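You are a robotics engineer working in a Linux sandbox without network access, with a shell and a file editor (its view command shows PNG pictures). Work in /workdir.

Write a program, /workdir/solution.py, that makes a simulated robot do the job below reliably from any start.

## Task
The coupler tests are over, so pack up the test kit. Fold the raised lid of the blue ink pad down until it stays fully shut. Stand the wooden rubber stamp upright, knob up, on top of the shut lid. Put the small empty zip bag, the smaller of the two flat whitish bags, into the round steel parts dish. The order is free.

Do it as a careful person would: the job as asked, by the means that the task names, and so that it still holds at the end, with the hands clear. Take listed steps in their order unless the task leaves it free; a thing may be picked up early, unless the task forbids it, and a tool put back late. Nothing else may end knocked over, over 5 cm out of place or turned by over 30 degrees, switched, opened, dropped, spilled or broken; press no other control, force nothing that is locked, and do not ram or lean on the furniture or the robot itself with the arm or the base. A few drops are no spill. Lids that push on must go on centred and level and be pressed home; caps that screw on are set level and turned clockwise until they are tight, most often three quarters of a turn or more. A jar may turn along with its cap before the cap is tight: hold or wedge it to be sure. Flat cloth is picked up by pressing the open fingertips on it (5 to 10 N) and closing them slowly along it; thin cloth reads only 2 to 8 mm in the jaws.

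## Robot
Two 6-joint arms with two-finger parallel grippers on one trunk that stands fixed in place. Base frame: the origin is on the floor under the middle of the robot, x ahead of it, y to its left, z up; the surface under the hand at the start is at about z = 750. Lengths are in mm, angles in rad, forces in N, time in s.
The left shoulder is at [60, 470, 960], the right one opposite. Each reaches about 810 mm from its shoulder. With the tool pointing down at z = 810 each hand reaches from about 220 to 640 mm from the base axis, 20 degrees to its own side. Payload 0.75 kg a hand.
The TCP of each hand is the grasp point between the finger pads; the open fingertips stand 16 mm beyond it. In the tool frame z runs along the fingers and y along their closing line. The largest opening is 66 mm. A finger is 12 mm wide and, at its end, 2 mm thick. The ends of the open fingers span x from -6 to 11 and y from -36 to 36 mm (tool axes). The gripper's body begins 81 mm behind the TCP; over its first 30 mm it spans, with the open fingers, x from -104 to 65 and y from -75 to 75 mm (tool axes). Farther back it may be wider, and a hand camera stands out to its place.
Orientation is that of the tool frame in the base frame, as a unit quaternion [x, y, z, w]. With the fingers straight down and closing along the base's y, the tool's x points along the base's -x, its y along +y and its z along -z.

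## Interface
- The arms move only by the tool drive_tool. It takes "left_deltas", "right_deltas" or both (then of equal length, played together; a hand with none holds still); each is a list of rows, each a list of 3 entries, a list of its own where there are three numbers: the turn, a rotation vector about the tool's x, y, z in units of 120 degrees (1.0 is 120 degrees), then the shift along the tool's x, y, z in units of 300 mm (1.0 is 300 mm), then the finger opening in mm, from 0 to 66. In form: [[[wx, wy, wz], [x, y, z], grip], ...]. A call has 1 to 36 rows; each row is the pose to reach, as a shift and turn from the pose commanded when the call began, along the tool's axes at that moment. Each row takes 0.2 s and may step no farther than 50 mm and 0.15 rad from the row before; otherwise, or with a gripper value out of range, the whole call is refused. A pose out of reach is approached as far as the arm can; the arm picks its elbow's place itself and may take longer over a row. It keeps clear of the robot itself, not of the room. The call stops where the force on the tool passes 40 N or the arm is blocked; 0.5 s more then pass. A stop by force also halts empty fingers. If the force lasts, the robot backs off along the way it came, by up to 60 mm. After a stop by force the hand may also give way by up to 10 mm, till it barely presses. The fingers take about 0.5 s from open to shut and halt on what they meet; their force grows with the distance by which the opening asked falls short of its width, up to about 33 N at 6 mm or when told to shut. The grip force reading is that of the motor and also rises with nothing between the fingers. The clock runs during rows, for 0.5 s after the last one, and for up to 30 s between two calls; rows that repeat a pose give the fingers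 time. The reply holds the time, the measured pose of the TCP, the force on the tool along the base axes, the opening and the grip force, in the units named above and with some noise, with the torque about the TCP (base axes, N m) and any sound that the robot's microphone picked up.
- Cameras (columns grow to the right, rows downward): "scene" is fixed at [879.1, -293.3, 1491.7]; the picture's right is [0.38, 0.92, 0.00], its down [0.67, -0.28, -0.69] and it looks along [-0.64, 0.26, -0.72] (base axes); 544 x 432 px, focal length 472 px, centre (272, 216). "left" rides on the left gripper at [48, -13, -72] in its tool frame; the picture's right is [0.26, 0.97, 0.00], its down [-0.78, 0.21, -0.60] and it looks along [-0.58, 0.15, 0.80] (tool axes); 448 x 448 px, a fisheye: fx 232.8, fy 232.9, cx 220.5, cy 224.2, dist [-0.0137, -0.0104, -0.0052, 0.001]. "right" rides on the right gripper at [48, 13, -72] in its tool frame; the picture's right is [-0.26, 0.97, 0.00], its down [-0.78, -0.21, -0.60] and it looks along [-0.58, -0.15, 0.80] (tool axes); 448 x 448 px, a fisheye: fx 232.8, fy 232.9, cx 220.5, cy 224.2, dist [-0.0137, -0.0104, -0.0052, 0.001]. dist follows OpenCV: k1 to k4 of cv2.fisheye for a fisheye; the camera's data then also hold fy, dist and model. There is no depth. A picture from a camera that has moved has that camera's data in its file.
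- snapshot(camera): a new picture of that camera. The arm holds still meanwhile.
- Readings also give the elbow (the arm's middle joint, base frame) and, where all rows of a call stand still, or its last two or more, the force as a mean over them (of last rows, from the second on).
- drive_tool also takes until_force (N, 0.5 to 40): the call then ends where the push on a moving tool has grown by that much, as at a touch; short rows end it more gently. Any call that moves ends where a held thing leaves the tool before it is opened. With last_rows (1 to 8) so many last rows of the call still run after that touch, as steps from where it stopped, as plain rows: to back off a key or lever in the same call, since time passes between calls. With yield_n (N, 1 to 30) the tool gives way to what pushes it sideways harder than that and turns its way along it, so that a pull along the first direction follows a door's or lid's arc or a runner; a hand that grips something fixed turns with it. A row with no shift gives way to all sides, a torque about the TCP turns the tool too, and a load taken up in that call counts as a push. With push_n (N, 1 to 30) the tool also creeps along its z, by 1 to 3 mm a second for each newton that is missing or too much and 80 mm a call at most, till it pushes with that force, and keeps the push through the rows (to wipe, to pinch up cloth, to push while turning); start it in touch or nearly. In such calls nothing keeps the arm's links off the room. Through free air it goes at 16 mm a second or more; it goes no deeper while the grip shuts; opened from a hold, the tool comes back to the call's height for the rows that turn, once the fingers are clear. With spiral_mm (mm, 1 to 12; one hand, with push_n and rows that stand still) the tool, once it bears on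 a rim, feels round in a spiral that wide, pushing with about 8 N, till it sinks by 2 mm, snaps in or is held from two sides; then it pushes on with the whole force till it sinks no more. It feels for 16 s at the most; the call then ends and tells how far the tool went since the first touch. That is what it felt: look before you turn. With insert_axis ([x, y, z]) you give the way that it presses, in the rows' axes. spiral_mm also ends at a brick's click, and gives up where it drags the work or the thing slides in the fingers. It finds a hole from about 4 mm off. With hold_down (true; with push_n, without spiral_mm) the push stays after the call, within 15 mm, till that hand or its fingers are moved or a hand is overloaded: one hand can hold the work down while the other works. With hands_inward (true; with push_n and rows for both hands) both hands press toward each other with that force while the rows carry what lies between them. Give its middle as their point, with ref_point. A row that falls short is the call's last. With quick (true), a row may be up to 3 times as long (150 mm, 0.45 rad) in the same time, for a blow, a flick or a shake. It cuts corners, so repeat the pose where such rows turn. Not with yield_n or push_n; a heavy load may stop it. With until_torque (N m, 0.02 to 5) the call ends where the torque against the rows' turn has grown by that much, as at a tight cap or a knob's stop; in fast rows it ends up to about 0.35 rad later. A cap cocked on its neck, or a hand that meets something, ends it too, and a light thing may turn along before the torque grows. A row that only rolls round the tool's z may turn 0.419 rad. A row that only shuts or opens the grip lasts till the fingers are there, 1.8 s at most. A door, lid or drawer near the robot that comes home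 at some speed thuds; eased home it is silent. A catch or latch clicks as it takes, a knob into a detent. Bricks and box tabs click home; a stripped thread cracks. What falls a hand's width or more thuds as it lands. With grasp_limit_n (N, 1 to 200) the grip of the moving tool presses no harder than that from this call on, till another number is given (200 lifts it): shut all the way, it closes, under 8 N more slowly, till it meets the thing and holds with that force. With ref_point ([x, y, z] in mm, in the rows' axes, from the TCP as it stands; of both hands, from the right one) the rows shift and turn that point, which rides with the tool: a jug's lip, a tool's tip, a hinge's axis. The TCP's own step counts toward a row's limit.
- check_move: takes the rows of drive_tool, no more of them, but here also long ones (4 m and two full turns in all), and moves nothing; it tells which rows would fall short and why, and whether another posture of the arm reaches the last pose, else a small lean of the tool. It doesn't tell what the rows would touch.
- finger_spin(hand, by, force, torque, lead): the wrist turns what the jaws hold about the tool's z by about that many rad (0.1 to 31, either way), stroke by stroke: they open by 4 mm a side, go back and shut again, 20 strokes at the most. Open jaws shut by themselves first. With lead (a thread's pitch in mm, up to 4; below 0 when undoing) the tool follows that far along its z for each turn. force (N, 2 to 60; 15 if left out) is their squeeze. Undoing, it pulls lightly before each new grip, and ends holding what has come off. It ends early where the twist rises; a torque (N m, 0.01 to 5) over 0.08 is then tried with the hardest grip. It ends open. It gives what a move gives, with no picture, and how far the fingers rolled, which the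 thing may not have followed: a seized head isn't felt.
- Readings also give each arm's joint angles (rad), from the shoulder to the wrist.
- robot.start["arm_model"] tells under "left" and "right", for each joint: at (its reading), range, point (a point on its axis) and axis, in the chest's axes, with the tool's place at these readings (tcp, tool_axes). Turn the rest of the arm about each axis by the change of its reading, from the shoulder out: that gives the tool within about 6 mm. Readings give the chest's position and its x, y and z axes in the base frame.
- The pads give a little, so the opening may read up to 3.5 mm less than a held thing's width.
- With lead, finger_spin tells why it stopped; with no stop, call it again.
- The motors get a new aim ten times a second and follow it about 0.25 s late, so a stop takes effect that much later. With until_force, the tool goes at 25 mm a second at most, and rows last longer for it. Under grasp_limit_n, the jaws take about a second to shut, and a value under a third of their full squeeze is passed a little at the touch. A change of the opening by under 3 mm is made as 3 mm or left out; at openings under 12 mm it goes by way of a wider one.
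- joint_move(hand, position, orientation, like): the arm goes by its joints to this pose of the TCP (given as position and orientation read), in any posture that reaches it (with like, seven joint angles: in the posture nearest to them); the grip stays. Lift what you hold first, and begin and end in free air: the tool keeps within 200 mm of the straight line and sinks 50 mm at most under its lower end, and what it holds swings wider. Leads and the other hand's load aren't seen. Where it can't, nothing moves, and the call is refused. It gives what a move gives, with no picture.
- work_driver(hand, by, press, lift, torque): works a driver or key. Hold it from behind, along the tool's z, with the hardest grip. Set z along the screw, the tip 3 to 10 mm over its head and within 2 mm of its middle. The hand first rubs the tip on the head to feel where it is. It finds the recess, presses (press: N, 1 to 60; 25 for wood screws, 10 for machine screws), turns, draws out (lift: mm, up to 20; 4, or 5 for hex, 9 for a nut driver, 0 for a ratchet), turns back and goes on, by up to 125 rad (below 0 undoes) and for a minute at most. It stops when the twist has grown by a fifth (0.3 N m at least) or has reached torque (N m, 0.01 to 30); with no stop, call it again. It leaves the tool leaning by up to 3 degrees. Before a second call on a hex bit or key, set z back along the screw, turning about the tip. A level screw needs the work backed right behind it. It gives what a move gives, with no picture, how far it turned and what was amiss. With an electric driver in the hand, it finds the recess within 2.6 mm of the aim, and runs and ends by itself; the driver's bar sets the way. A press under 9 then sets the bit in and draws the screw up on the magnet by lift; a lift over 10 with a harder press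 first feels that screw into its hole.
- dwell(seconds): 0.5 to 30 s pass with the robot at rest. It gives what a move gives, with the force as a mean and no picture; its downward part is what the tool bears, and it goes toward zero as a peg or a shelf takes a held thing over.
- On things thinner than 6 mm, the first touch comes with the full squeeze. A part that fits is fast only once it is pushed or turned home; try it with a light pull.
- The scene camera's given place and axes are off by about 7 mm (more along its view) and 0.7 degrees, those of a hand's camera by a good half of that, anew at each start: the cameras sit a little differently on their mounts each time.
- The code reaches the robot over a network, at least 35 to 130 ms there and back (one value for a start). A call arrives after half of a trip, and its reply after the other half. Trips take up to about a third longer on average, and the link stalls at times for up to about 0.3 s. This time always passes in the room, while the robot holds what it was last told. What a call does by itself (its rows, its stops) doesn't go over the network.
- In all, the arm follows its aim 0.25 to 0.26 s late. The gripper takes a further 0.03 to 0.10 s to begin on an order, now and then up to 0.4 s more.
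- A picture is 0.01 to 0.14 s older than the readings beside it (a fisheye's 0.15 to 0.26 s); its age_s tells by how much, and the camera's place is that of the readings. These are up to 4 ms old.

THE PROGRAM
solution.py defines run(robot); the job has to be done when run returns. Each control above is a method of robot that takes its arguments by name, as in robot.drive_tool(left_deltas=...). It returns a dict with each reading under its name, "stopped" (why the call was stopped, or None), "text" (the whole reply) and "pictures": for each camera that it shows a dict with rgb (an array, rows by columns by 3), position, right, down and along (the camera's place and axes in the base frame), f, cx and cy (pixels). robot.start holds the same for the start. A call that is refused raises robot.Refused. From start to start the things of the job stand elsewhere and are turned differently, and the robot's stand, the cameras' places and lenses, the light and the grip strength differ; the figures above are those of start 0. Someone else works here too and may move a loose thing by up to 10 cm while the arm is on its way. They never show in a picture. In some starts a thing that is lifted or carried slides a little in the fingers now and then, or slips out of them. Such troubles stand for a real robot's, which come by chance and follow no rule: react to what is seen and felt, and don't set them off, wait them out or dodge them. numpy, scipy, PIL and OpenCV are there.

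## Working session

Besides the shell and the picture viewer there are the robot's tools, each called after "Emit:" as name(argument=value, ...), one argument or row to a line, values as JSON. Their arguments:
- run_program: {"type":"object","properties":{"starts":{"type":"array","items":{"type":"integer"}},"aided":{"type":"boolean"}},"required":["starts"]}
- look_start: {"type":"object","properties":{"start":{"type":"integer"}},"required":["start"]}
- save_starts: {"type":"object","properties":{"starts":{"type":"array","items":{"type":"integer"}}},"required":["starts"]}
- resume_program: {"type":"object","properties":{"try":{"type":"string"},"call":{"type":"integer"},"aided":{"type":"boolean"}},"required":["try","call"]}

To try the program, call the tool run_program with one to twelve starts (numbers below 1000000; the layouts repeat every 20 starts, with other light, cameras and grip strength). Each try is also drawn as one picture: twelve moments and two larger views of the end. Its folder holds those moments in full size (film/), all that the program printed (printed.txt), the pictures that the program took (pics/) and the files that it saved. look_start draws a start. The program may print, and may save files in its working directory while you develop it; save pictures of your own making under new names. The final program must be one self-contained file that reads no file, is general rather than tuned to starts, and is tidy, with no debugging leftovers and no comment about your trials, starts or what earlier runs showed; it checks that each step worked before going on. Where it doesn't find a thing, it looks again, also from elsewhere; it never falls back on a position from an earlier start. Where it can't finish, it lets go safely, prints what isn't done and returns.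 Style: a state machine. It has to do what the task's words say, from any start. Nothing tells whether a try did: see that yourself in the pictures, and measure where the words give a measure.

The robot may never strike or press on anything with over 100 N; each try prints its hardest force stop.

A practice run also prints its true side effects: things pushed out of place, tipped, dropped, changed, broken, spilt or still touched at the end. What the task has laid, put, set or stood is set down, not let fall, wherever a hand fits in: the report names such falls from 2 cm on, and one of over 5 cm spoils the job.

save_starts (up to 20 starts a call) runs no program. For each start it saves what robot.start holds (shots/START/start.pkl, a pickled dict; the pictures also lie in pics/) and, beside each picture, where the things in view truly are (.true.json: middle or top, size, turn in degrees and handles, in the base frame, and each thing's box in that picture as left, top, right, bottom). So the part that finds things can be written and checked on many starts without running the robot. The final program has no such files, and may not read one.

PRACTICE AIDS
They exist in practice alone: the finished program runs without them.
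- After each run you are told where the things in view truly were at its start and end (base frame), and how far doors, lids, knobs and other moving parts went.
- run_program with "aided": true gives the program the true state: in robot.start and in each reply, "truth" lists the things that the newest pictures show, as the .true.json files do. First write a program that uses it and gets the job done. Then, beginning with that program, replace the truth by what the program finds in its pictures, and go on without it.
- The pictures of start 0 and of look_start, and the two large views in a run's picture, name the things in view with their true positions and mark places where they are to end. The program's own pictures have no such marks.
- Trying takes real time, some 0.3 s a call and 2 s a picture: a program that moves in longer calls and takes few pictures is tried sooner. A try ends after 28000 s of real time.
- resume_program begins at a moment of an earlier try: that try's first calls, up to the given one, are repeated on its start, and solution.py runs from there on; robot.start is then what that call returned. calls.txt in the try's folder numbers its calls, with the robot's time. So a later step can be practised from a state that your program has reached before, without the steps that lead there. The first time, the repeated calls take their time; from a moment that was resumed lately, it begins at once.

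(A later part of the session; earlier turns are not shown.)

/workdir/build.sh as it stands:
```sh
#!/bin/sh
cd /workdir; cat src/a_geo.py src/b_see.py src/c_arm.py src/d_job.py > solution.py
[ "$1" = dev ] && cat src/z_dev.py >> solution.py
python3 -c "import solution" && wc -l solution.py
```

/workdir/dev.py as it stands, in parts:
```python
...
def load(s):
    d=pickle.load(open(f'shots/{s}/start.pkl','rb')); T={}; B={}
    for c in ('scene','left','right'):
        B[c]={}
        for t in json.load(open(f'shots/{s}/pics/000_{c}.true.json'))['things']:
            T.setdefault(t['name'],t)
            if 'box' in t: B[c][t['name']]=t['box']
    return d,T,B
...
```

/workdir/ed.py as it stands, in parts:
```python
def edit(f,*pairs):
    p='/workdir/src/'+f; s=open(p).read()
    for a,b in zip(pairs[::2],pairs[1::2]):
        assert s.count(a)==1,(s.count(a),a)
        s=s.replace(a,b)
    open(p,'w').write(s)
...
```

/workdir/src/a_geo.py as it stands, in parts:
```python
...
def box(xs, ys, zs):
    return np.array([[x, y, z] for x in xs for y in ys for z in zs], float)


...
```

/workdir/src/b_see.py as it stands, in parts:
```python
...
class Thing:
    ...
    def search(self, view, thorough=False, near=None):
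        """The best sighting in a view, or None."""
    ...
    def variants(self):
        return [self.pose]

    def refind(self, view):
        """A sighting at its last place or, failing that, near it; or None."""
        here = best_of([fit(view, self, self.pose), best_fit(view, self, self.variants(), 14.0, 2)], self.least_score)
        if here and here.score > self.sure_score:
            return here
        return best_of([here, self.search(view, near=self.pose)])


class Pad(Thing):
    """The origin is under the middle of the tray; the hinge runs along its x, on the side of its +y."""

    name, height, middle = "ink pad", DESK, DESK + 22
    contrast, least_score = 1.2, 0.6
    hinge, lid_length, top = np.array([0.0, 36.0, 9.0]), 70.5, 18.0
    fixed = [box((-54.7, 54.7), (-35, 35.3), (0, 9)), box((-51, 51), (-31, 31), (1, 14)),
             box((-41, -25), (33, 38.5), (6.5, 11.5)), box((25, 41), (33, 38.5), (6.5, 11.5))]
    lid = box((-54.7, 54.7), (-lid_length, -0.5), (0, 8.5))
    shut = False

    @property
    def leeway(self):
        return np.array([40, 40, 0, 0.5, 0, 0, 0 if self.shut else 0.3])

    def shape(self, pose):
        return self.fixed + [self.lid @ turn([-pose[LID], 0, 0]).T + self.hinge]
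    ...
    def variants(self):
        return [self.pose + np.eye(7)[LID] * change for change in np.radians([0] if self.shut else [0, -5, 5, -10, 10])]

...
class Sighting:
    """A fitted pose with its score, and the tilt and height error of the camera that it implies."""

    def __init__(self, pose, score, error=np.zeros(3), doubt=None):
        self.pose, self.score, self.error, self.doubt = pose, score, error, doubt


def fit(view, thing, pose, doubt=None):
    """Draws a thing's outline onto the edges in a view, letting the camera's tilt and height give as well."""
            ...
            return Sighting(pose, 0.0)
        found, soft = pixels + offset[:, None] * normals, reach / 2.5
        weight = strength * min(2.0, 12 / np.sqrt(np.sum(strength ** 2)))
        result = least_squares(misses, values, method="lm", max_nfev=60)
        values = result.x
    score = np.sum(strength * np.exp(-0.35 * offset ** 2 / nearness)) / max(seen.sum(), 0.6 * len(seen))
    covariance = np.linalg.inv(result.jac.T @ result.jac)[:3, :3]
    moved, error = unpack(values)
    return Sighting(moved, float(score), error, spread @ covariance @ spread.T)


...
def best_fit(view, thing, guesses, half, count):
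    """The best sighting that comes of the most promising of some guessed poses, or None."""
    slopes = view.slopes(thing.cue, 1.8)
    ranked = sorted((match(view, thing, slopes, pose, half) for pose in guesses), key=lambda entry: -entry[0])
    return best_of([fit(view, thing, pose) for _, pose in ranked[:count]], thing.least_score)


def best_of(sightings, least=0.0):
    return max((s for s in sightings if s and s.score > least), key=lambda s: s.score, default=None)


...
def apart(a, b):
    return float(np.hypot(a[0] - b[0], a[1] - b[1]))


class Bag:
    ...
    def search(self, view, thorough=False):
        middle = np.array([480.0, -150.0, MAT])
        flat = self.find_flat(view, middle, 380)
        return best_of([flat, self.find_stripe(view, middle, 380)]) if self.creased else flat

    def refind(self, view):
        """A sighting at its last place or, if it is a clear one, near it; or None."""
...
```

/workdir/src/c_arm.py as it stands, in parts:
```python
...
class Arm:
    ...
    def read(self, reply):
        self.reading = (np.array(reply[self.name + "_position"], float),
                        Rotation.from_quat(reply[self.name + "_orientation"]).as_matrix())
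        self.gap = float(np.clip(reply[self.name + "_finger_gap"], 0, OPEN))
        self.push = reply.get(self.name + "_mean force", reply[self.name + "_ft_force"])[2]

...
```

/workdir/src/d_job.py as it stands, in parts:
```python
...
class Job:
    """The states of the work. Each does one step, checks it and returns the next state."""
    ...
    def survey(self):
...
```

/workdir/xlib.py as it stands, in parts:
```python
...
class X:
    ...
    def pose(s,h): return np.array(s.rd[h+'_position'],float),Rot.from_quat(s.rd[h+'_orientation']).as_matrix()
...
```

```bash
cd /workdir && cat src/d_job.py
```

```text
# ---------------------------------------------------------------- the job

SHUT = np.radians(7)
MOVED = 15.0
TRIES = 7
KNOB_IN_HAND = np.array([2.5, 0.0, -6.0])
LOOKOUTS = [(470, -150), (300, -330), (320, -40), (320, 180), (520, -380), (520, 120)]
TASKS = {"lid": "the lid of the ink pad is not shut", "stamp": "the stamp does not stand on the shut lid",
         "bag": "the zip bag is not in the dish"}


class Stroke:
    """How shut fingers fold the lid: they rise along its top edge till it is upright, then follow its back."""

    radius = 55.0

    def __init__(self, arm, pad, stamp, dish):
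        self.pad = pad
        pivot, forward = pad.pivot, pad.forward
        lean = min(arm.lean_for(pivot - 55 * forward + 100 * UP, pivot + 60 * forward + 30 * UP), MOST_LEAN)
        self.rotation = arm.pointing(pivot, lean, arm.roll_for(pivot, forward))
        self.blades = np.vstack([filled(part, 12) for part in hand_parts(0)[:2]]) @ self.rotation.T
        self.low = self.blades[:, 2].min()
        others = [part for thing in (stamp, dish) if thing.pose is not None for part in thing.parts(thing.pose)]
        obstacles = cKDTree(np.vstack([filled(part, 4) for part in others] or [np.zeros(3)]))
        hand = np.vstack([filled(part, 5) for part in hand_parts(0)]) @ self.rotation.T

        def merit(shift):
            self.shift = shift
            places = [self.start(), self.place(np.pi / 2), self.place(np.pi / 4), self.place(0)]
            return min(min(obstacles.query(hand + place)[0].min() for place in places), 22) - 0.2 * abs(shift)

        self.shift = max(np.arange(-42, 43, 6), key=merit)

    def place(self, angle):
        """Where the TCP is when the fingers touch the lid at this angle."""
        forward, raised = self.pad.forward, angle > np.pi / 2
        radius = self.pad.lid_length if raised else self.radius
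        ahead, height = radius * np.cos(angle) - 8 * np.sin(angle), radius * np.sin(angle) + 8 * np.cos(angle)
        depth = min(np.interp(np.degrees(angle), [90, 110], [16, 26]), height + 3) * raised
        front = (self.blades[self.blades[:, 2] < self.low + depth + 0.5] @ forward).max()
        return (self.pad.pivot + (ahead - front) * forward + (height - depth - self.low) * UP
                + self.shift * np.cross(UP, forward))

    def start(self):
        angle = self.pad.pose[LID]
        place = self.place(angle) - 12 * self.pad.forward + 12 * max(np.cos(angle), -0.4) * UP
        return np.r_[place[:2], max(place[2], DESK + 5 - self.low)]


class Job:
    """The states of the work. Each does one step, checks it and returns the next state."""

    def __init__(self, robot):
        self.robot = robot
        self.left, self.right = Arm(robot, "left"), Arm(robot, "right")
        self.arms, self.arm = (self.left, self.right), self.right
        self.pad, self.stamp, self.dish, self.bag = Pad(), Stamp(), Dish(), Bag()
        self.task, self.done, self.tries = None, set(), dict.fromkeys(TASKS, TRIES)
        self.load, self.hold, self.stroke, self.relay = None, None, None, None
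        self.reviewed, self.missed = False, set()

    # ------------------------------------------------------------ helpers

    def take(self, arm):
        """Makes an arm the working one and gets the other out of its way."""
        for other in self.arms:
            if other is not arm:
                self.arm = other
                other.park()
        self.arm = arm
        return arm

    def nearest(self, *points):
        return min(self.arms, key=lambda arm: max(apart(arm.shoulder, point) for point in points))

    def lean(self, *points):
        lean = self.arm.lean_for(*points)
        if lean > MOST_LEAN:
            raise Setback("the place is out of reach")
        return lean

    def sight(self, thing, view, leeway=np.inf):
        """Takes over where a thing is seen; it is a setback if it is gone or has moved beyond the leeway."""
        sighting = thing.refind(view)
        if not sighting:
            thing.lost = leeway == np.inf
            raise Setback(f"the {thing.name} is not in sight")
        moved, thing.pose, thing.lost = apart(sighting.pose, thing.pose), sighting.pose, False
        if sighting.doubt is not None and sighting.score > thing.least_score + 0.1:
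            self.arm.correct(sighting.error, sighting.doubt)
            view = view.corrected(sighting.error)
            view.doubt = self.arm.doubt
        if moved > leeway:
            raise Setback(f"the {thing.name} has moved")
        return view

    def hover(self, point, height, roll=0.0, grip=None):
        """Brings the working hand to where it looks down at a place from this far off."""
        lean = min(self.arm.lean_for(point + 0.5 * height * UP), MOST_LEAN)
        self.arm.travel(point - height * self.arm.pointing(point, lean)[:, 2], lean, roll, grip)

    def on_lid(self):
        """Whether the stamp stands upright and well within the shut lid."""
        x, y, z = (self.stamp.pose[:3] - self.pad.pose[:3]) @ attitude(self.pad.pose)
        upright = attitude(self.stamp.pose)[2, 2] > 0.98
        return upright and abs(x) < 27 and abs(y) < 17 and abs(z - self.pad.top - self.stamp.foot) < 8

    def holding(self):
        return self.load is not None and self.arm.gap > (15 if self.load is self.stamp else 0.4)

    # ------------------------------------------------------------ finding things and choosing work

    def survey(self):
        pictures = self.robot.start["pictures"]
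        views = [View(pictures["scene"])] + [arm.view_of(pictures[arm.name]) for arm in self.arms]
        for thing, count in ((self.pad, 3), (self.stamp, 3), (self.dish, 3), (self.bag, 1)):
            sighting = best_of([thing.search(view) for view in views[:count]])
            if sighting:
                thing.pose, thing.lost = sighting.pose, sighting.score < thing.sure_score
        return self.choose

    def choose(self):
        possible = ["lid"] + ["stamp"] * ("lid" in self.done) + ["bag"]
        self.task = next((task for task in possible if task not in self.done and self.tries[task] > 0), None)
        if self.task is None:
            return self.finish if self.reviewed else self.review
        self.tries[self.task] -= 1
        self.reviewed = False
        return self.search

    def search(self):
        """Looks for what the task needs and is lost: from the fixed camera first, then from the lookouts."""
        needs, state = {"lid": ([self.pad], self.reach_lid), "stamp": ([self.stamp, self.pad], self.reach_stamp),
                        "bag": ([self.bag, self.dish], self.reach_bag)}[self.task]
        for thing in needs:
            if thing.lost:
                best = None
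                for view in self.outlooks(thing):
                    best = best_of([best, thing.search(view, thorough=thing in self.missed)])
                    if best and best.score >= thing.sure_score + 0.1 * (view.dist is None and thing in self.missed):
                        break
                self.missed.add(thing)
                if not best:
                    raise Setback(f"the {thing.name} is nowhere to be seen")
                thing.pose, thing.lost = best.pose, False
        return state

    def outlooks(self, thing):
        self.take(self.right).park()
        yield View(self.robot.snapshot(camera="scene")["pictures"]["scene"])
        for spot in sorted(LOOKOUTS, key=lambda spot: 0 if thing.pose is None else apart(spot, thing.pose)):
            self.take(self.nearest(spot))
            self.hover(np.r_[spot, DESK], 200, grip=OPEN)
            yield self.arm.look()

    # ------------------------------------------------------------ the lid

    def reach_lid(self):
        pad = self.pad
        arm = self.take(self.nearest(pad.pose))
        self.hover(pad.pivot, 160, arm.roll_for(pad.pivot, pad.forward), OPEN)
        before = pad.pose
        view = self.sight(pad, arm.look())
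        if apart(pad.pose, before) > 45 or abs(wrap(pad.pose[YAW] - before[YAW])) > 0.5:
            raise Setback("the ink pad has moved")
        if not self.stamp.lost and apart(self.stamp.pose, pad.pose) < 200:
            self.stamp.pose = (self.stamp.refind(view) or self.stamp).pose
        self.stroke = stroke = Stroke(arm, pad, self.stamp, self.dish)
        arm.go((stroke.start() + 50 * UP, stroke.rotation), grip=0)
        self.sight(pad, arm.look(), MOVED)
        arm.settle(stroke.start(), stroke.rotation, within=3.0)
        self.sight(pad, arm.look(), MOVED / 2)
        return self.fold_lid

    def fold_lid(self):
        arm, pad, stroke = self.arm, self.pad, self.stroke
        angle, checks = pad.pose[LID] + np.radians(4), list(np.radians([102, 84, 60, 35]))
        while angle > np.radians(2):
            arm.nudge(stroke.place(angle), stroke.rotation, step=4.0)
            if checks and angle < checks[0]:
                checks = [check for check in checks if check < angle]
                pad.pose = np.r_[pad.pose[:LID], min(angle, pad.pose[LID])]
                self.sight(pad, arm.look(), MOVED)
                if pad.pose[LID] > angle + np.radians(20):
                    raise Setback("the lid does not follow the fingers")
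            angle -= np.radians(4 if angle > np.pi / 2 else 6 if angle > 0.3 else 3)
        return self.press_lid

    def press_lid(self):
        arm, pad = self.arm, self.pad
        height = self.stroke.place(0)[2]
        pressed = arm.touch_down(height - 9, 5.0) and arm.position[2] < height + 6
        pad.pose = np.r_[pad.pose[:LID], 0]
        arm.rise(height + 55, 7.0)
        self.sight(pad, arm.look())
        if not pressed or pad.pose[LID] > SHUT:
            raise Setback("the lid is not fully shut")
        pad.pose, pad.shut = np.r_[pad.pose[:LID], 0], True
        self.done.add("lid")
        return self.choose

    # ------------------------------------------------------------ the stamp

    def knob_goal(self):
        """Where the knob is to end: over the lid or, on the way to the other hand, over a free spot of the desk."""
        if self.relay is not None:
            return np.r_[self.relay, self.stamp.height]
        return self.pad.pose[:3] + (self.pad.top + self.stamp.foot) * UP

    def free_spot(self):
        spots = [spot for spot in grid(200, 20) + [340, 0] if 260 < spot[0] < 430 and all(
            thing.pose is None or apart(spot, thing.pose) > 135 for thing in (self.pad, self.dish))]
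        return min(spots, key=lambda spot: apart(spot, (340, 0)), default=self.stamp.pose[:2])

    def reach_stamp(self):
        stamp, self.relay = self.stamp, None
        arm = self.nearest(stamp.pose, self.pad.pose)
        if arm.lean_for(stamp.pose[:3] + 40 * UP, self.knob_goal() + 30 * UP) > MOST_LEAN:
            arm, self.relay = self.nearest(stamp.pose), self.free_spot()
        self.take(arm)

        def grasp():
            knob, goal = stamp.pose[:3], self.knob_goal()
            spare = arm.lean_for(knob + 40 * UP, goal + 30 * UP + 40 * heading(arm.bearing(goal)))
            rotation = arm.pointing(knob, max(self.lean(knob + 40 * UP, goal + 30 * UP), min(spare, np.radians(30))))
            return knob - rotation @ KNOB_IN_HAND, rotation

        self.hover(stamp.pose[:3], 115, grip=OPEN)
        self.sight(stamp, arm.look())
        position, rotation = grasp()
        arm.go((np.r_[position[:2], arm.position[2] - 15] - 30 * rotation[:, 2] * [1, 1, 0], rotation),
               (position - 50 * rotation[:, 2], rotation))
        self.sight(stamp, arm.look(), MOVED)
        arm.settle(*grasp(), within=3.0)
        self.sight(stamp, arm.look(), MOVED)
        position, rotation = grasp()
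        if np.linalg.norm(position - arm.position) > 2.5:
            arm.settle(position, rotation)
        return self.grip_stamp

    def grip_stamp(self):
        arm, stamp = self.arm, self.stamp
        arm.set_grip(36, 15)
        self.load = stamp
        if not self.holding():
            raise Setback("the fingers missed the knob")
        offset = (stamp.pose[:3] - arm.position) @ arm.rotation
        self.hold = offset * [1, 0, 1], arm.rotation.T @ attitude(stamp.pose)
        arm.rise(arm.position[2] + self.knob_goal()[2] + 14 - stamp.pose[Z], 8.0)
        return self.carry_stamp

    def look_past_stamp(self):
        """Finds how the stamp sits in the fingers, and gives the picture with the stamp hidden."""
        arm, stamp, block = self.arm, self.stamp, Block()
        view = arm.look()
        knob, rotation = arm.position + arm.rotation @ self.hold[0], arm.rotation @ self.hold[1]
        stamp.pose = pose_of(knob, rotation)
        view.hide(stamp.parts(stamp.pose)[1:], 4)
        guesses = [pose_of(knob, turn(swing * arm.rotation[:, 1]) @ rotation) for swing in (0, -0.15, 0.15, -0.3, 0.3)]
        sighting = best_of([fit(view, block, guess, 1e-4 * LEAST_DOUBT) for guess in guesses], 0.5)
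        if sighting:
            stamp.pose = sighting.pose
            self.hold = (stamp.pose[:3] - arm.position) @ arm.rotation, arm.rotation.T @ attitude(stamp.pose)
        view.hide(stamp.parts(stamp.pose), 5)
        return view

    def setting(self, clearance):
        """The tool's pose that has the held stamp upright and so far above its goal."""
        arm, goal = self.arm, self.knob_goal() + clearance * UP
        rotation = turn((arm.bearing(goal) - arm.bearing(arm.position)) * UP) @ arm.rotation
        rotation = turn(np.cross(rotation @ self.hold[1][:, 2], UP)) @ rotation
        return goal - rotation @ self.hold[0], rotation

    def carry_stamp(self):
        arm = self.arm
        for _ in range(3):
            position, rotation = self.setting(14)
            if not arm.reaches(position, rotation):
                self.relay = self.free_spot()
                position, rotation = self.setting(14)
            way = np.linspace(arm.position, position, 12)
            for thing, top in ((self.pad, DESK + self.pad.top), (self.dish, self.dish.height)):
                if thing.pose is not None and min(apart(place, thing.pose) for place in way) < 115:
                    position[2] = max(position[2], self.setting(top + 14 + self.stamp.foot - self.knob_goal()[2])[0][2])
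            arm.rise(position[2] - 3, 8.0)
            arm.go((position + 12 * UP, rotation), step=22.0)
            view = self.look_past_stamp()
            if self.relay is None:
                self.sight(self.pad, view)
            if apart(self.stamp.pose, self.knob_goal()) < 25:
                return self.set_stamp
        raise Setback("the stamp does not get over its place")

    def set_stamp(self):
        arm = self.arm
        arm.settle(*self.setting(9), within=3.0)
        view = self.look_past_stamp()
        if self.relay is None:
            self.sight(self.pad, view, MOVED)
        position, rotation = self.setting(4)
        arm.nudge(position, rotation, 4.0)
        if not arm.touch_down(position[2] - 15, 3.0):
            raise Setback("the stamp meets nothing to stand on")
        self.stamp.pose = np.r_[(arm.position + arm.rotation @ self.hold[0])[:2], self.knob_goal()[2],
                                self.stamp.pose[YAW], 0, 0, 0]
        self.load = None
        arm.set_grip(22, 32, OPEN)
        arm.rise(arm.position[2] + 60, 10.0)
        return self.check_stamp

    def check_stamp(self):
        view = self.sight(self.stamp, self.arm.look())
        if self.relay is None:
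            view.hide(self.stamp.parts(self.stamp.pose))
            self.sight(self.pad, view)
            if not self.on_lid():
                raise Setback("the stamp does not stand well on the lid")
            self.done.add("stamp")
        return self.choose

    # ------------------------------------------------------------ the bag

    def pinch(self, clearance):
        """The tool's pose that has both fingertips level and so far above the bag."""
        spot = self.bag.pose[:3]
        lean = self.lean(spot + 25 * UP)
        rotation = self.arm.pointing(spot, lean)
        return spot + clearance * UP - rotation @ [np.interp(lean, [0, 0.1], [4.5, 9.5]), 0, FINGERTIP], rotation

    def reach_bag(self):
        bag, arm = self.bag, self.take(self.right)
        self.hover(bag.pose[:3], 145, grip=44 if bag.creased else 36)
        view = self.sight(bag, arm.look())
        levelled = False
        for back, clearance in ((50, 0), (0, 14)):
            position, rotation = self.pinch(clearance)
            if back:
                arm.go((position - back * rotation[:, 2], rotation))
            else:
                arm.settle(position, rotation, within=3.0)
            before, view = view, arm.look()
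            error = level(before, view, bag.pose[:3])
            if error is not None:
                arm.correct(error)
                view, levelled = view.corrected(error), True
            self.sight(bag, view, MOVED + 10 * bag.creased)
        if not levelled:
            raise Setback("the slope of the hand is not known")
        return self.pinch_bag

    def pinch_bag(self):
        arm, bag = self.arm, self.bag
        position, rotation = self.pinch(6)
        arm.settle(position, rotation, within=3.0)
        if not arm.touch_down(position[2] - 18, 6.5):
            raise Setback("the fingers do not meet the desk")
        arm.set_grip(30, 20, 12, 0)
        self.load, bag.creased = bag, True
        arm.rise(arm.position[2] + 35, 8.0)
        if not self.holding():
            raise Setback("the pinch missed the bag")
        return self.carry_bag

    def over_dish(self, height):
        spot = np.r_[self.dish.pose[:2], height]
        rotation = self.arm.pointing(spot, self.lean(spot + 60 * UP))
        return spot - FINGERTIP * rotation[:, 2], rotation

    def carry_bag(self):
        arm, dish = self.arm, self.dish
        position, rotation = self.over_dish(dish.height + 45)
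        short = position + unit((arm.position - position) * [1, 1, 0]) * min(200, apart(arm.position, position))
        low = np.r_[short[:2], arm.position[2] + 10]
        arm.go((low, arm.pointing(low, self.lean(short))), (short + 8 * UP, arm.pointing(short, self.lean(short))),
               (position + 8 * UP, rotation), step=25.0)
        self.sight(dish, arm.look())
        arm.go(self.over_dish(dish.height + 30), step=20.0)
        self.sight(dish, arm.look(), MOVED)
        return self.drop_bag

    def drop_bag(self):
        arm, dish = self.arm, self.dish
        arm.settle(*self.over_dish(dish.floor + 12), within=3.0)
        self.sight(dish, arm.look(), MOVED)
        if not self.holding():
            raise Setback("the bag has slipped out")
        self.load, self.bag.pose = None, np.r_[dish.pose[:2], dish.floor, 0, 0, 0, 0]
        arm.set_grip(8, 16, 28, 44)
        arm.rise(dish.floor + 85, 10.0)
        return self.check_bag

    def check_bag(self):
        bag, dish = self.bag, self.dish
        for roll in (None, 1.5, -1.5):
            if roll:
                self.hover(np.r_[dish.pose[:2], dish.floor], 110, roll)
            view = self.sight(dish, self.arm.look())
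            floor = np.r_[dish.pose[:2], dish.floor]
            sighting = bag.find_stripe(view, floor, 50) or bag.find_flat(view, floor, 10)
            if sighting and apart(sighting.pose, floor) < 50:
                bag.pose = sighting.pose
                self.done.add("bag")
                return self.choose
        bag.lost = True
        raise Setback("the bag is not seen in the dish")

    # ------------------------------------------------------------ setbacks and the end

    def recover(self):
        """Goes on with a thing that is still held, or else lets go low down and gets clear."""
        arm = self.arm
        if self.holding() and self.tries[self.task] > 0 and not (self.pad if self.load is self.stamp else self.dish).lost:
            self.tries[self.task] -= 1
            if self.load is self.bag:
                arm.rise(self.dish.height + 45 + FINGERTIP)
                return self.carry_bag
            return self.carry_stamp
        if self.load is not None:
            if self.holding():
                arm.touch_down(DESK, 3.0)
            self.load.pose[:2], self.load = arm.position[:2], None
            arm.set_grip(44)
        arm.rise(TRAVEL)
        return self.choose

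    def review(self):
        """Sees that the lid and the stamp are still as they were left."""
        self.reviewed = True
        if "stamp" in self.done:
            self.done.remove("stamp")
            self.take(self.nearest(self.pad.pose))
            self.hover(self.stamp.pose[:3], 90, grip=OPEN)
            self.relay = None
            return self.check_stamp
        return self.choose

    def finish(self):
        for arm in self.arms:
            self.arm = arm
            arm.park()
        return None


def run(robot):
    job = Job(robot)
    state, setbacks = job.survey, 0
    while state and setbacks < 40:
        try:
            state = state()
        except (Setback, robot.Refused) as setback:
            print(f"{state.__name__}: {setback}")
            state, setbacks = job.recover, setbacks + 1
    undone = [text for task, text in TASKS.items() if task not in job.done]
    print("Not done: " + "; ".join(undone) if undone else "Done.")
```

```bash
cd /workdir && cat ed.py && cat t7.py && cat rp.py && cat tiles.py && cat tr.py && python3 - <<'E'
from ed import *
edit('src/b_see.py',
'''    fixed = [box((-54.7, 54.7), (-35, 35.3), (0, 9)), box((-51, 51), (-31, 31), (1, 14)),
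             box((-41, -25), (33, 38.5), (6.5, 11.5)), box((25, 41), (33, 38.5), (6.5, 11.5))]
    lid = box((-54.7, 54.7), (-lid_length, -0.5), (0, 8.5))''',
'''    fixed = [box((-54.7, 54.7), (-35, 36.3), (0, 9.6)), box((-51, 51), (-31, 31), (1, 14)),
             box((-38.6, -22.6), (33, 37.9), (6.5, 11.5)), box((22.6, 38.6), (33, 37.9), (6.5, 11.5))]
    lid = box((-55.5, 55.5), (-lid_length, -0.3), (0, 8.5))''')
E
./build.sh dev
```

```text
def edit(f,*pairs):
    p='/workdir/src/'+f; s=open(p).read()
    for a,b in zip(pairs[::2],pairs[1::2]):
        assert s.count(a)==1,(s.count(a),a)
        s=s.replace(a,b)
    open(p,'w').write(s)
def between(f,a,b,new):
    p='/workdir/src/'+f; s=open(p).read(); i=s.index(a); j=s.index(b,i) if b else len(s)
    open(p,'w').write(s[:i]+new+s[j:])
exec(open('vis.py').read())
from multiprocessing import Pool
def one(s):
    cv2.setNumThreads(1)
    d,T,B=load(s); out=[]
    for c in('scene','left','right'):
        v=View(d['pictures'][c]) if c=='scene' else handview(d['pictures'][c],d,c)
        for th,n in((Pad(),'ink pad'),(Stamp(),'rubber stamp'),(Dish(),'steel parts dish')):
            t0=time.time(); th.least_score0=th.least_score; r=th.search(v); t=T[n]
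            vis=float(sample(v.usable,v.pixels(np.array([t['centre']])))[0])
            if r is None: out.append((s,c,n,vis,0,0,0,0,time.time()-t0)); continue
            e=np.linalg.norm(r.pose[:2]-t['centre'][:2]); ye=np.degrees(r.pose[3])-t['yaw']; ye=(ye+180)%360-180 if n=='ink pad' else (ye+90)%180-90 if n[0]=='r' else 0
            out.append((s,c,n,vis,r.score,e,ye,np.degrees(r.pose[6]) if n=='ink pad' else np.degrees(abs(r.pose[4:6]).sum()),time.time()-t0))
    return out
if __name__=='__main__':
    R=sum(Pool(2).map(one,range(int(sys.argv[1]),int(sys.argv[2]))),[])
    for n in('ink pad','rubber stamp','steel parts dish'):
        for c in('scene','left','right'):
            a=[r for r in R if r[2]==n and r[1]==c]; good=[r for r in a if r[4] and r[5]<40 and abs(r[6])<15]; bad=[r for r in a if r[4] and r not in good]
            print(n,c,'good',len(good),'scores',np.percentile([r[4]*100 for r in good] or [0],[0,10,50]),'err',np.percentile([r[5] for r in good] or [0],[50,90,100]),'odd',np.percentile([r[7] for r in good] or [0],[0,50,100]),'t',np.mean([r[8] for r in a]).round(1))
            print('    missed',[r[0] for r in a if not r[4] and r[3]],'bad',[(r[0],round(r[4],2),int(r[5]),int(r[6]),int(r[7])) for r in bad])
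exec(open('vis.py').read())
def getlog(run): return pickle.load(open(f'runs/{run}/log.pkl','rb'))
def shots(run):
    """yield k,hand,view,reading,truth for hand pictures"""
    L=getlog(run); rd=L[0][2]; off={}; T={}
    for h in('left','right'):
        p=np.array(rd[h+'_position']); R=Rotation.from_quat(rd[h+'_orientation']).as_matrix()
        off[h]=mount_offset(View(rd['pictures'][h]),p,R,rd[h+'_finger_gap'])
    for k,(n,kw,r) in enumerate(L):
        if isinstance(r,str): continue
        for t in r.get('truth',[]): T[t['name']]=t
        if n=='drive_tool': rd=r
        if n=='snapshot' and kw['camera']!='scene':
            h=kw['camera']; pic=r['pictures'][h]
            if rd[h+'_finger_gap']>32 and off[h][1]<.85:
                o=mount_offset(View(pic),np.array(rd[h+'_position']),Rotation.from_quat(rd[h+'_orientation']).as_matrix(),rd[h+'_finger_gap'])
                if o[1]>off[h][1]: off[h]=o
            yield k,h,handview(pic,rd,h,off[h][0]),rd,dict(T)
import sys,pickle
from mont import montage
# usage: tiles.py run:k,k,k run:a-b ...
ims=[]
for spec in sys.argv[1:]:
    run,ks=spec.split(':'); T=pickle.load(open(f'runs/{run}/tiles.pkl','rb')); U={}
    for k,im in T: U[k]=im
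    for q in ks.split(','):
        a,b=(q.split('-')*2)[:2]; ims+=[U[k] for k in sorted(U) if int(a)<=k<=int(b)]
montage(ims[:16],'/tmp/m.png',4,1)
import sys,pickle,numpy as np
L=pickle.load(open(f'runs/{sys.argv[1]}/log.pkl','rb')); a,b=int(sys.argv[2]),int(sys.argv[3]); last=None; T={}
for k,(n,kw,r) in enumerate(L):
    if isinstance(r,str): continue
    for t in r.get('truth',[]): T[t['name']]=t
    g=lambda n,*ks:[(list(map(int,T[n][q])) if isinstance(T[n].get(q),list) else T[n].get(q)) for q in ks] if n in T else None
    row=('pad',g('ink pad','centre','yaw','tilt'),g('ink pad lid','now'),'st',g('rubber stamp','centre','yaw','tilt'),'bag',g('zip bag','centre','lies_open'),'dish',g('steel parts dish','centre'))
    if row!=last and a<=k<=b: print(k,*row)
    last=row
1319 solution.pyTraceback (most recent call last):
  File "<stdin>", line 2, in <module>
  File "/workdir/ed.py", line 2, in edit
    p='/workdir/src/'+f; s=open(p).read()
                           ~~~~^^^
FileNotFoundError: [Errno 2] No such file or directory: '/workdir/src/src/b_see.py'
```

```bash
cd /workdir && python3 - <<'E'
from ed import *
edit('b_see.py',
'''    fixed = [box((-54.7, 54.7), (-35, 35.3), (0, 9)), box((-51, 51), (-31, 31), (1, 14)),
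             box((-41, -25), (33, 38.5), (6.5, 11.5)), box((25, 41), (33, 38.5), (6.5, 11.5))]
    lid = box((-54.7, 54.7), (-lid_length, -0.5), (0, 8.5))''',
'''    fixed = [box((-54.7, 54.7), (-35, 36.3), (0, 9.6)), box((-51, 51), (-31, 31), (1, 14)),
             box((-38.6, -22.6), (33, 37.9), (6.5, 11.5)), box((22.6, 38.6), (33, 37.9), (6.5, 11.5))]
    lid = box((-55.5, 55.5), (-lid_length, -0.3), (0, 8.5))''')
E
./build.sh dev; cat vis.py; time python3 t7.py 0 20
```

```text
1319 solution.py
import glob,pickle,time,sys
for f in sorted(glob.glob('/workdir/src/[a-y]_*.py')): exec(compile(open(f).read(),f,'exec'))
from dev import load,crop
from mont import montage
np.set_printoptions(suppress=True,precision=1,linewidth=170)
def handview(pic,rd,h,off=None):
    v=View(pic); R=Rotation.from_quat(rd[h+'_orientation']).as_matrix(); p=np.array(rd[h+'_position']); gap=rd[h+'_finger_gap']
    if off is None: off,sc=mount_offset(v,p,R,gap)
    v.eye=v.eye+R@off; v.pivot=p; v.doubt=np.diag([.05,.05,6])**2; v.off=off
    v.hide([finger(q,s,gap)@R.T+p for q in (FINGER_BLADE,FINGER_ROOT) for s in(-1,1)])
    return v
def overlay(v,th,s,im=None,sc=1,col=(0,255,0)):
    if im is None: im=cv2.resize((v.rgb[...,::-1]*(0.6+0.4*v.usable[...,None])).astype(np.uint8),None,fx=sc,fy=sc,interpolation=cv2.INTER_CUBIC)
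    if s is None: return im
    tilt=turn([s.error[0],s.error[1],0]); ps=[(p-v.pivot-s.error[2]*UP)@tilt+v.pivot for p in th.parts(s.pose)]
    i,j,w=silhouette(ps,v,3); V=np.vstack(ps)
    for p in v.pixels(V[i]+w*(V[j]-V[i])): cv2.circle(im,tuple(int(a) for a in (p+.5)*sc),1 if sc>1 else 0,col,-1)
    return im
ink pad scene good 19 scores [63.1 68.1 92.6] err [14.6 25.2 26.4] odd [107.2 109.6 120.4] t 0.4
    missed [15] bad []
ink pad left good 20 scores [82.8 86.1 93.7] err [13.2 18.5 27.4] odd [104.4 109.7 114.4] t 0.5
    missed [] bad []
ink pad right good 13 scores [77.7 78.  91.1] err [15.8 26.  35.1] odd [101.8 114.6 121.8] t 0.4
    missed [9] bad [(6, 0.72, 27, 84, 106), (11, 0.85, 35, 174, 120), (14, 0.78, 65, 6, 90), (18, 0.74, 14, 179, 119)]
rubber stamp scene good 19 scores [60.1 70.5 82.7] err [ 7.9 15.8 24. ] odd [0. 0. 0.] t 0.6
    missed [5] bad []
rubber stamp left good 18 scores [61.3 77.7 83.3] err [12.6 27.  32.8] odd [0. 0. 0.] t 0.6
    missed [5, 15] bad []
rubber stamp right good 18 scores [73.  78.9 82.1] err [ 7.4 13.7 18.1] odd [0. 0. 0.] t 0.7
    missed [12] bad []
steel parts dish scene good 20 scores [50.9 68.2 82.7] err [ 9.  21.5 27.5] odd [0. 0. 0.] t 0.3
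    missed [] bad []
steel parts dish left good 6 scores [73.9 77.4 86. ] err [18.1 28.9 29.7] odd [0. 0. 0.] t 0.4
    missed [] bad [(3, 0.47, 41, 0, 0), (4, 0.45, 361, 0, 0), (10, 0.56, 1096, 0, 0), (11, 0.62, 1189, 0, 0), (15, 0.64, 1021, 0, 0), (17, 0.49, 590, 0, 0), (19, 0.48, 71, 0, 0)]
steel parts dish right good 20 scores [61.7 77.4 88.5] err [ 9.2 14.2 30.6] odd [0. 0. 0.] t 0.3
    missed [] bad []
real	0m45.395s
user	1m22.161s
sys	0m0.494s
```

```bash
cd /workdir && python3 - <<'E'
from ed import *
edit('b_see.py',
'''    def refind(self, view):
        """A sighting at its last place or, failing that, near it; or None."""
        here = best_of([fit(view, self, self.pose), best_fit(view, self, self.variants(), 14.0, 2)], self.least_score)
        if here and here.score > self.sure_score:
            return here
        return best_of([here, self.search(view, near=self.pose)])
''',
'''    def refind(self, view):
        """A sighting at its last place or near it, or None. Right at that place a faint one will do."""
        still = fit(view, self, self.pose)
        here = best_of([still, best_fit(view, self, self.variants(), 14.0, 2)], self.least_score)
        if here and here.score > self.sure_score:
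            return here
        faint = still.score > 0.7 * self.least_score and apart(still.pose, self.pose) < 8
        return best_of([here, self.search(view, near=self.pose)]) or (still if faint else None)
''',
'''    """A fitted pose with its score, and the tilt and height error of the camera that it implies."""

    def __init__(self, pose, score, error=np.zeros(3), doubt=None):
        self.pose, self.score, self.error, self.doubt = pose, score, error, doubt
''',
'''    """A fitted pose with its score, the share of it in view, and the camera's error that it implies."""

    def __init__(self, pose, score, share=1.0, error=np.zeros(3), doubt=None):
        self.pose, self.score, self.share, self.error, self.doubt = pose, score, share, error, doubt
''',
'''    return Sighting(moved, float(score), error, spread @ covariance @ spread.T)''',
'''    return Sighting(moved, float(score), seen.mean(), error, spread @ covariance @ spread.T)''',
'''key=lambda s: s.score, default=None)''','''key=lambda s: s.score * np.sqrt(s.share), default=None)''')
E
./build.sh dev
cat > t21.py <<'E'
exec(open('vis.py').read())
from multiprocessing import Pool
class R:
    def __init__(s,d): s.start=d
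def one(s):
    cv2.setNumThreads(1)
    d,T,B=load(s); j=Job(R(d)); j.survey(); out=[s]
    for th,n in((j.pad,'ink pad'),(j.stamp,'rubber stamp'),(j.dish,'steel parts dish'),(j.bag,'zip bag')):
        t=T.get(n)
        if th.pose is None: out.append(n[:3]+' NONE'); continue
        if t is None: out.append(n[:3]+' notruth'); continue
        e=np.linalg.norm(th.pose[:2]-t['centre'][:2]); ye=np.degrees(th.pose[3])-t['yaw']; ye=(ye+180)%360-180 if n=='ink pad' else (ye+90)%180-90 if n[0] in 'rz' else 0
        out.append(f"{n[:3]} {e:.0f} {ye:.0f}{' lost' if th.lost else ''}{' BAD' if e>40 or (abs(ye)>15 and n[0]!='z') else ''}")
    return out
if __name__=='__main__':
    for r in Pool(2).map(one,range(int(sys.argv[1]),int(sys.argv[2]))): print(*r,sep=' | ')
E
time python3 t21.py 0 60
```

```text
1321 solution.pymultiprocessing.pool.RemoteTraceback: 
"""
Traceback (most recent call last):
  File "/workdir/t21.py", line 12, in one
    e=np.linalg.norm(th.pose[:2]-t['centre'][:2]); ye=np.degrees(th.pose[3])-t['yaw']; ye=(ye+180)%360-180 if n=='ink pad' else (ye+90)%180-90 if n[0] in 'rz' else 0
                                                                             ~^^^^^^^
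KeyError: 'yaw'
"""

The above exception was the direct cause of the following exception:

Traceback (most recent call last):
  File "/workdir/t21.py", line 16, in <module>
    for r in Pool(2).map(one,range(int(sys.argv[1]),int(sys.argv[2]))): print(*r,sep=' | ')
             ~~~~~~~~~~~^^^^^^^^^^^^^^^^^^^^^^^^^^^^^^^^^^^^^^^^^^^^^^
KeyError: 'yaw'

real	0m25.936s
user	0m49.836s
sys	0m1.034s
```

```bash
cd /workdir && sed -i "s/-t\['yaw'\]/-t.get('yaw',0)/" t21.py && time python3 t21.py 0 60
```

```text
0 | ink 14 -4 | rub 12 -3 | ste 5 0 | zip 5 6
1 | ink 9 0 | rub 16 1 | ste 4 0 | zip 16 6
2 | ink 25 1 | rub 12 5 | ste 13 0 | zip 15 6
3 | ink 15 -1 | rub 7 -0 | ste 13 0 | zip 13 6
4 | ink 18 0 | rub 8 4 | ste 19 0 | zip 12 12
5 | ink 5 1 | rub 18 -4 | ste 9 0 | zip 20 12 lost
6 | ink 17 -1 | rub 5 -0 | ste 7 0 | zip 25 6
7 | ink 25 -1 | rub 8 2 | ste 9 0 | zip 19 6
8 | ink 9 -1 | rub 7 1 | ste 26 0 | zip 20 12 lost
9 | ink 10 -4 | rub 1 -3 | ste 13 0 | zip 3 6
10 | ink 8 -1 | rub 6 -0 | ste 6 0 | zip 7 6
11 | ink 26 -0 | rub 15 -0 | ste 14 0 | zip 17 6
12 | ink 20 2 | rub 26 2 | ste 9 0 | zip 17 6 lost
13 | ink 10 -3 | rub 9 -0 | ste 10 0 | zip 9 6
14 | ink 6 -1 | rub 2 0 | ste 1 0 | zip 5 6
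15 | ink 7 -4 | rub 8 6 | ste 10 0 | zip 12 6
16 | ink 18 2 | rub 6 -0 | ste 8 0 | zip 1 6
17 | ink 8 -4 | rub 5 -2 | ste 11 0 | zip 9 6
18 | ink 1 -1 | rub 11 -0 | ste 1 0 | zip 2 6
19 | ink 23 -1 | rub 17 -1 | ste 31 0 lost | zip 18 12 lost
20 | ink 18 1 | rub 2 1 | ste 5 0 | zip 8 6
21 | ink 2 0 | rub 8 1 | ste 7 0 | zip 4 12
22 | ink 19 2 | rub 12 6 | ste 11 0 | zip 14 12 lost
23 | ink 9 -0 | rub 2 1 | ste 8 0 | zip 18 6
24 | ink 24 -0 | rub 15 5 | ste 13 0 | zip 13 6
25 | ink 7 1 lost | rub 8 -4 | ste 8 0 | zip 12 6
26 | ink 12 -1 | rub 8 -0 | ste 6 0 | zip 13 6
27 | ink 16 -4 | rub 7 2 | ste 12 0 | zip 13 6
28 | ink 2 2 | rub 20 2 | ste 12 0 | zip 5 12
29 | ink 9 -4 | rub 6 -2 lost | ste 21 0 | zip 12 6
30 | ink 11 -0 | rub 3 1 | ste 10 0 | zip 16 6
31 | ink 16 0 | rub 6 1 | ste 8 0 | zip 14 6
32 | ink 6 0 | rub 6 1 | ste 15 0 | zip 6 12
33 | ink 12 -4 | rub 9 0 | ste 8 0 | zip 18 6
34 | ink 28 -0 | rub 45 -2 lost BAD | ste 25 0 | zip 31 12 lost
35 | ink 23 0 | rub 6 -4 | ste 11 0 | zip 21 6 lost
36 | ink 2 1 | rub 4 1 | ste 3 0 | zip 3 6
37 | ink 21 1 | rub 7 -1 | ste 12 0 | zip 3 6
38 | ink 23 -1 | rub 6 1 | ste 2 0 | zip 20 6
39 | ink 44 0 BAD | rub 11 -1 | ste 3 0 | zip 15 6
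40 | ink 20 2 | rub 14 0 | ste 4 0 | zip 14 6
41 | ink 12 -0 | rub 5 2 | ste 12 0 | zip 4 6
42 | ink 12 5 | rub 14 5 | ste 17 0 | zip 9 6
43 | ink 10 -1 | rub 1 -2 | ste 10 0 | zip 11 6
44 | ink 10 -0 | rub 7 4 | ste 26 0 | zip 25 6
45 | ink 2 2 | rub 65 -36 lost BAD | ste 20 0 | zip NONE
46 | ink 17 -2 | rub 11 -1 | ste 12 0 | zip 7 6
47 | ink 18 -4 | rub 8 2 | ste 10 0 | zip 6 6
48 | ink 5 -1 | rub 16 1 lost | ste 3 0 | zip 13 6
49 | ink 7 -3 | rub 5 1 | ste 19 0 | zip 11 6
50 | ink 4 0 | rub 12 -1 | ste 4 0 | zip 5 6
51 | ink 13 1 | rub 22 -0 | ste 9 0 | zip 20 6 lost
52 | ink 12 1 | rub 12 4 | ste 5 0 | zip 4 12
53 | ink 16 -2 | rub 9 -1 | ste 11 0 | zip 12 6
54 | ink 9 1 | rub 13 2 | ste 19 0 | zip 11 12
55 | ink 16 -5 | rub 16 -3 | ste 16 0 | zip 10 12
56 | ink 6 1 | rub 14 2 | ste 3 0 | zip 4 6
57 | ink 12 -4 | rub 14 -1 | ste 5 0 | zip 16 6
58 | ink 28 -0 | rub 8 -1 | ste 2 0 | zip 362 0 lost BAD
59 | ink 6 -0 | rub 6 0 | ste 4 0 | zip 16 6
real	3m18.987s
user	6m3.067s
sys	0m6.409s
```

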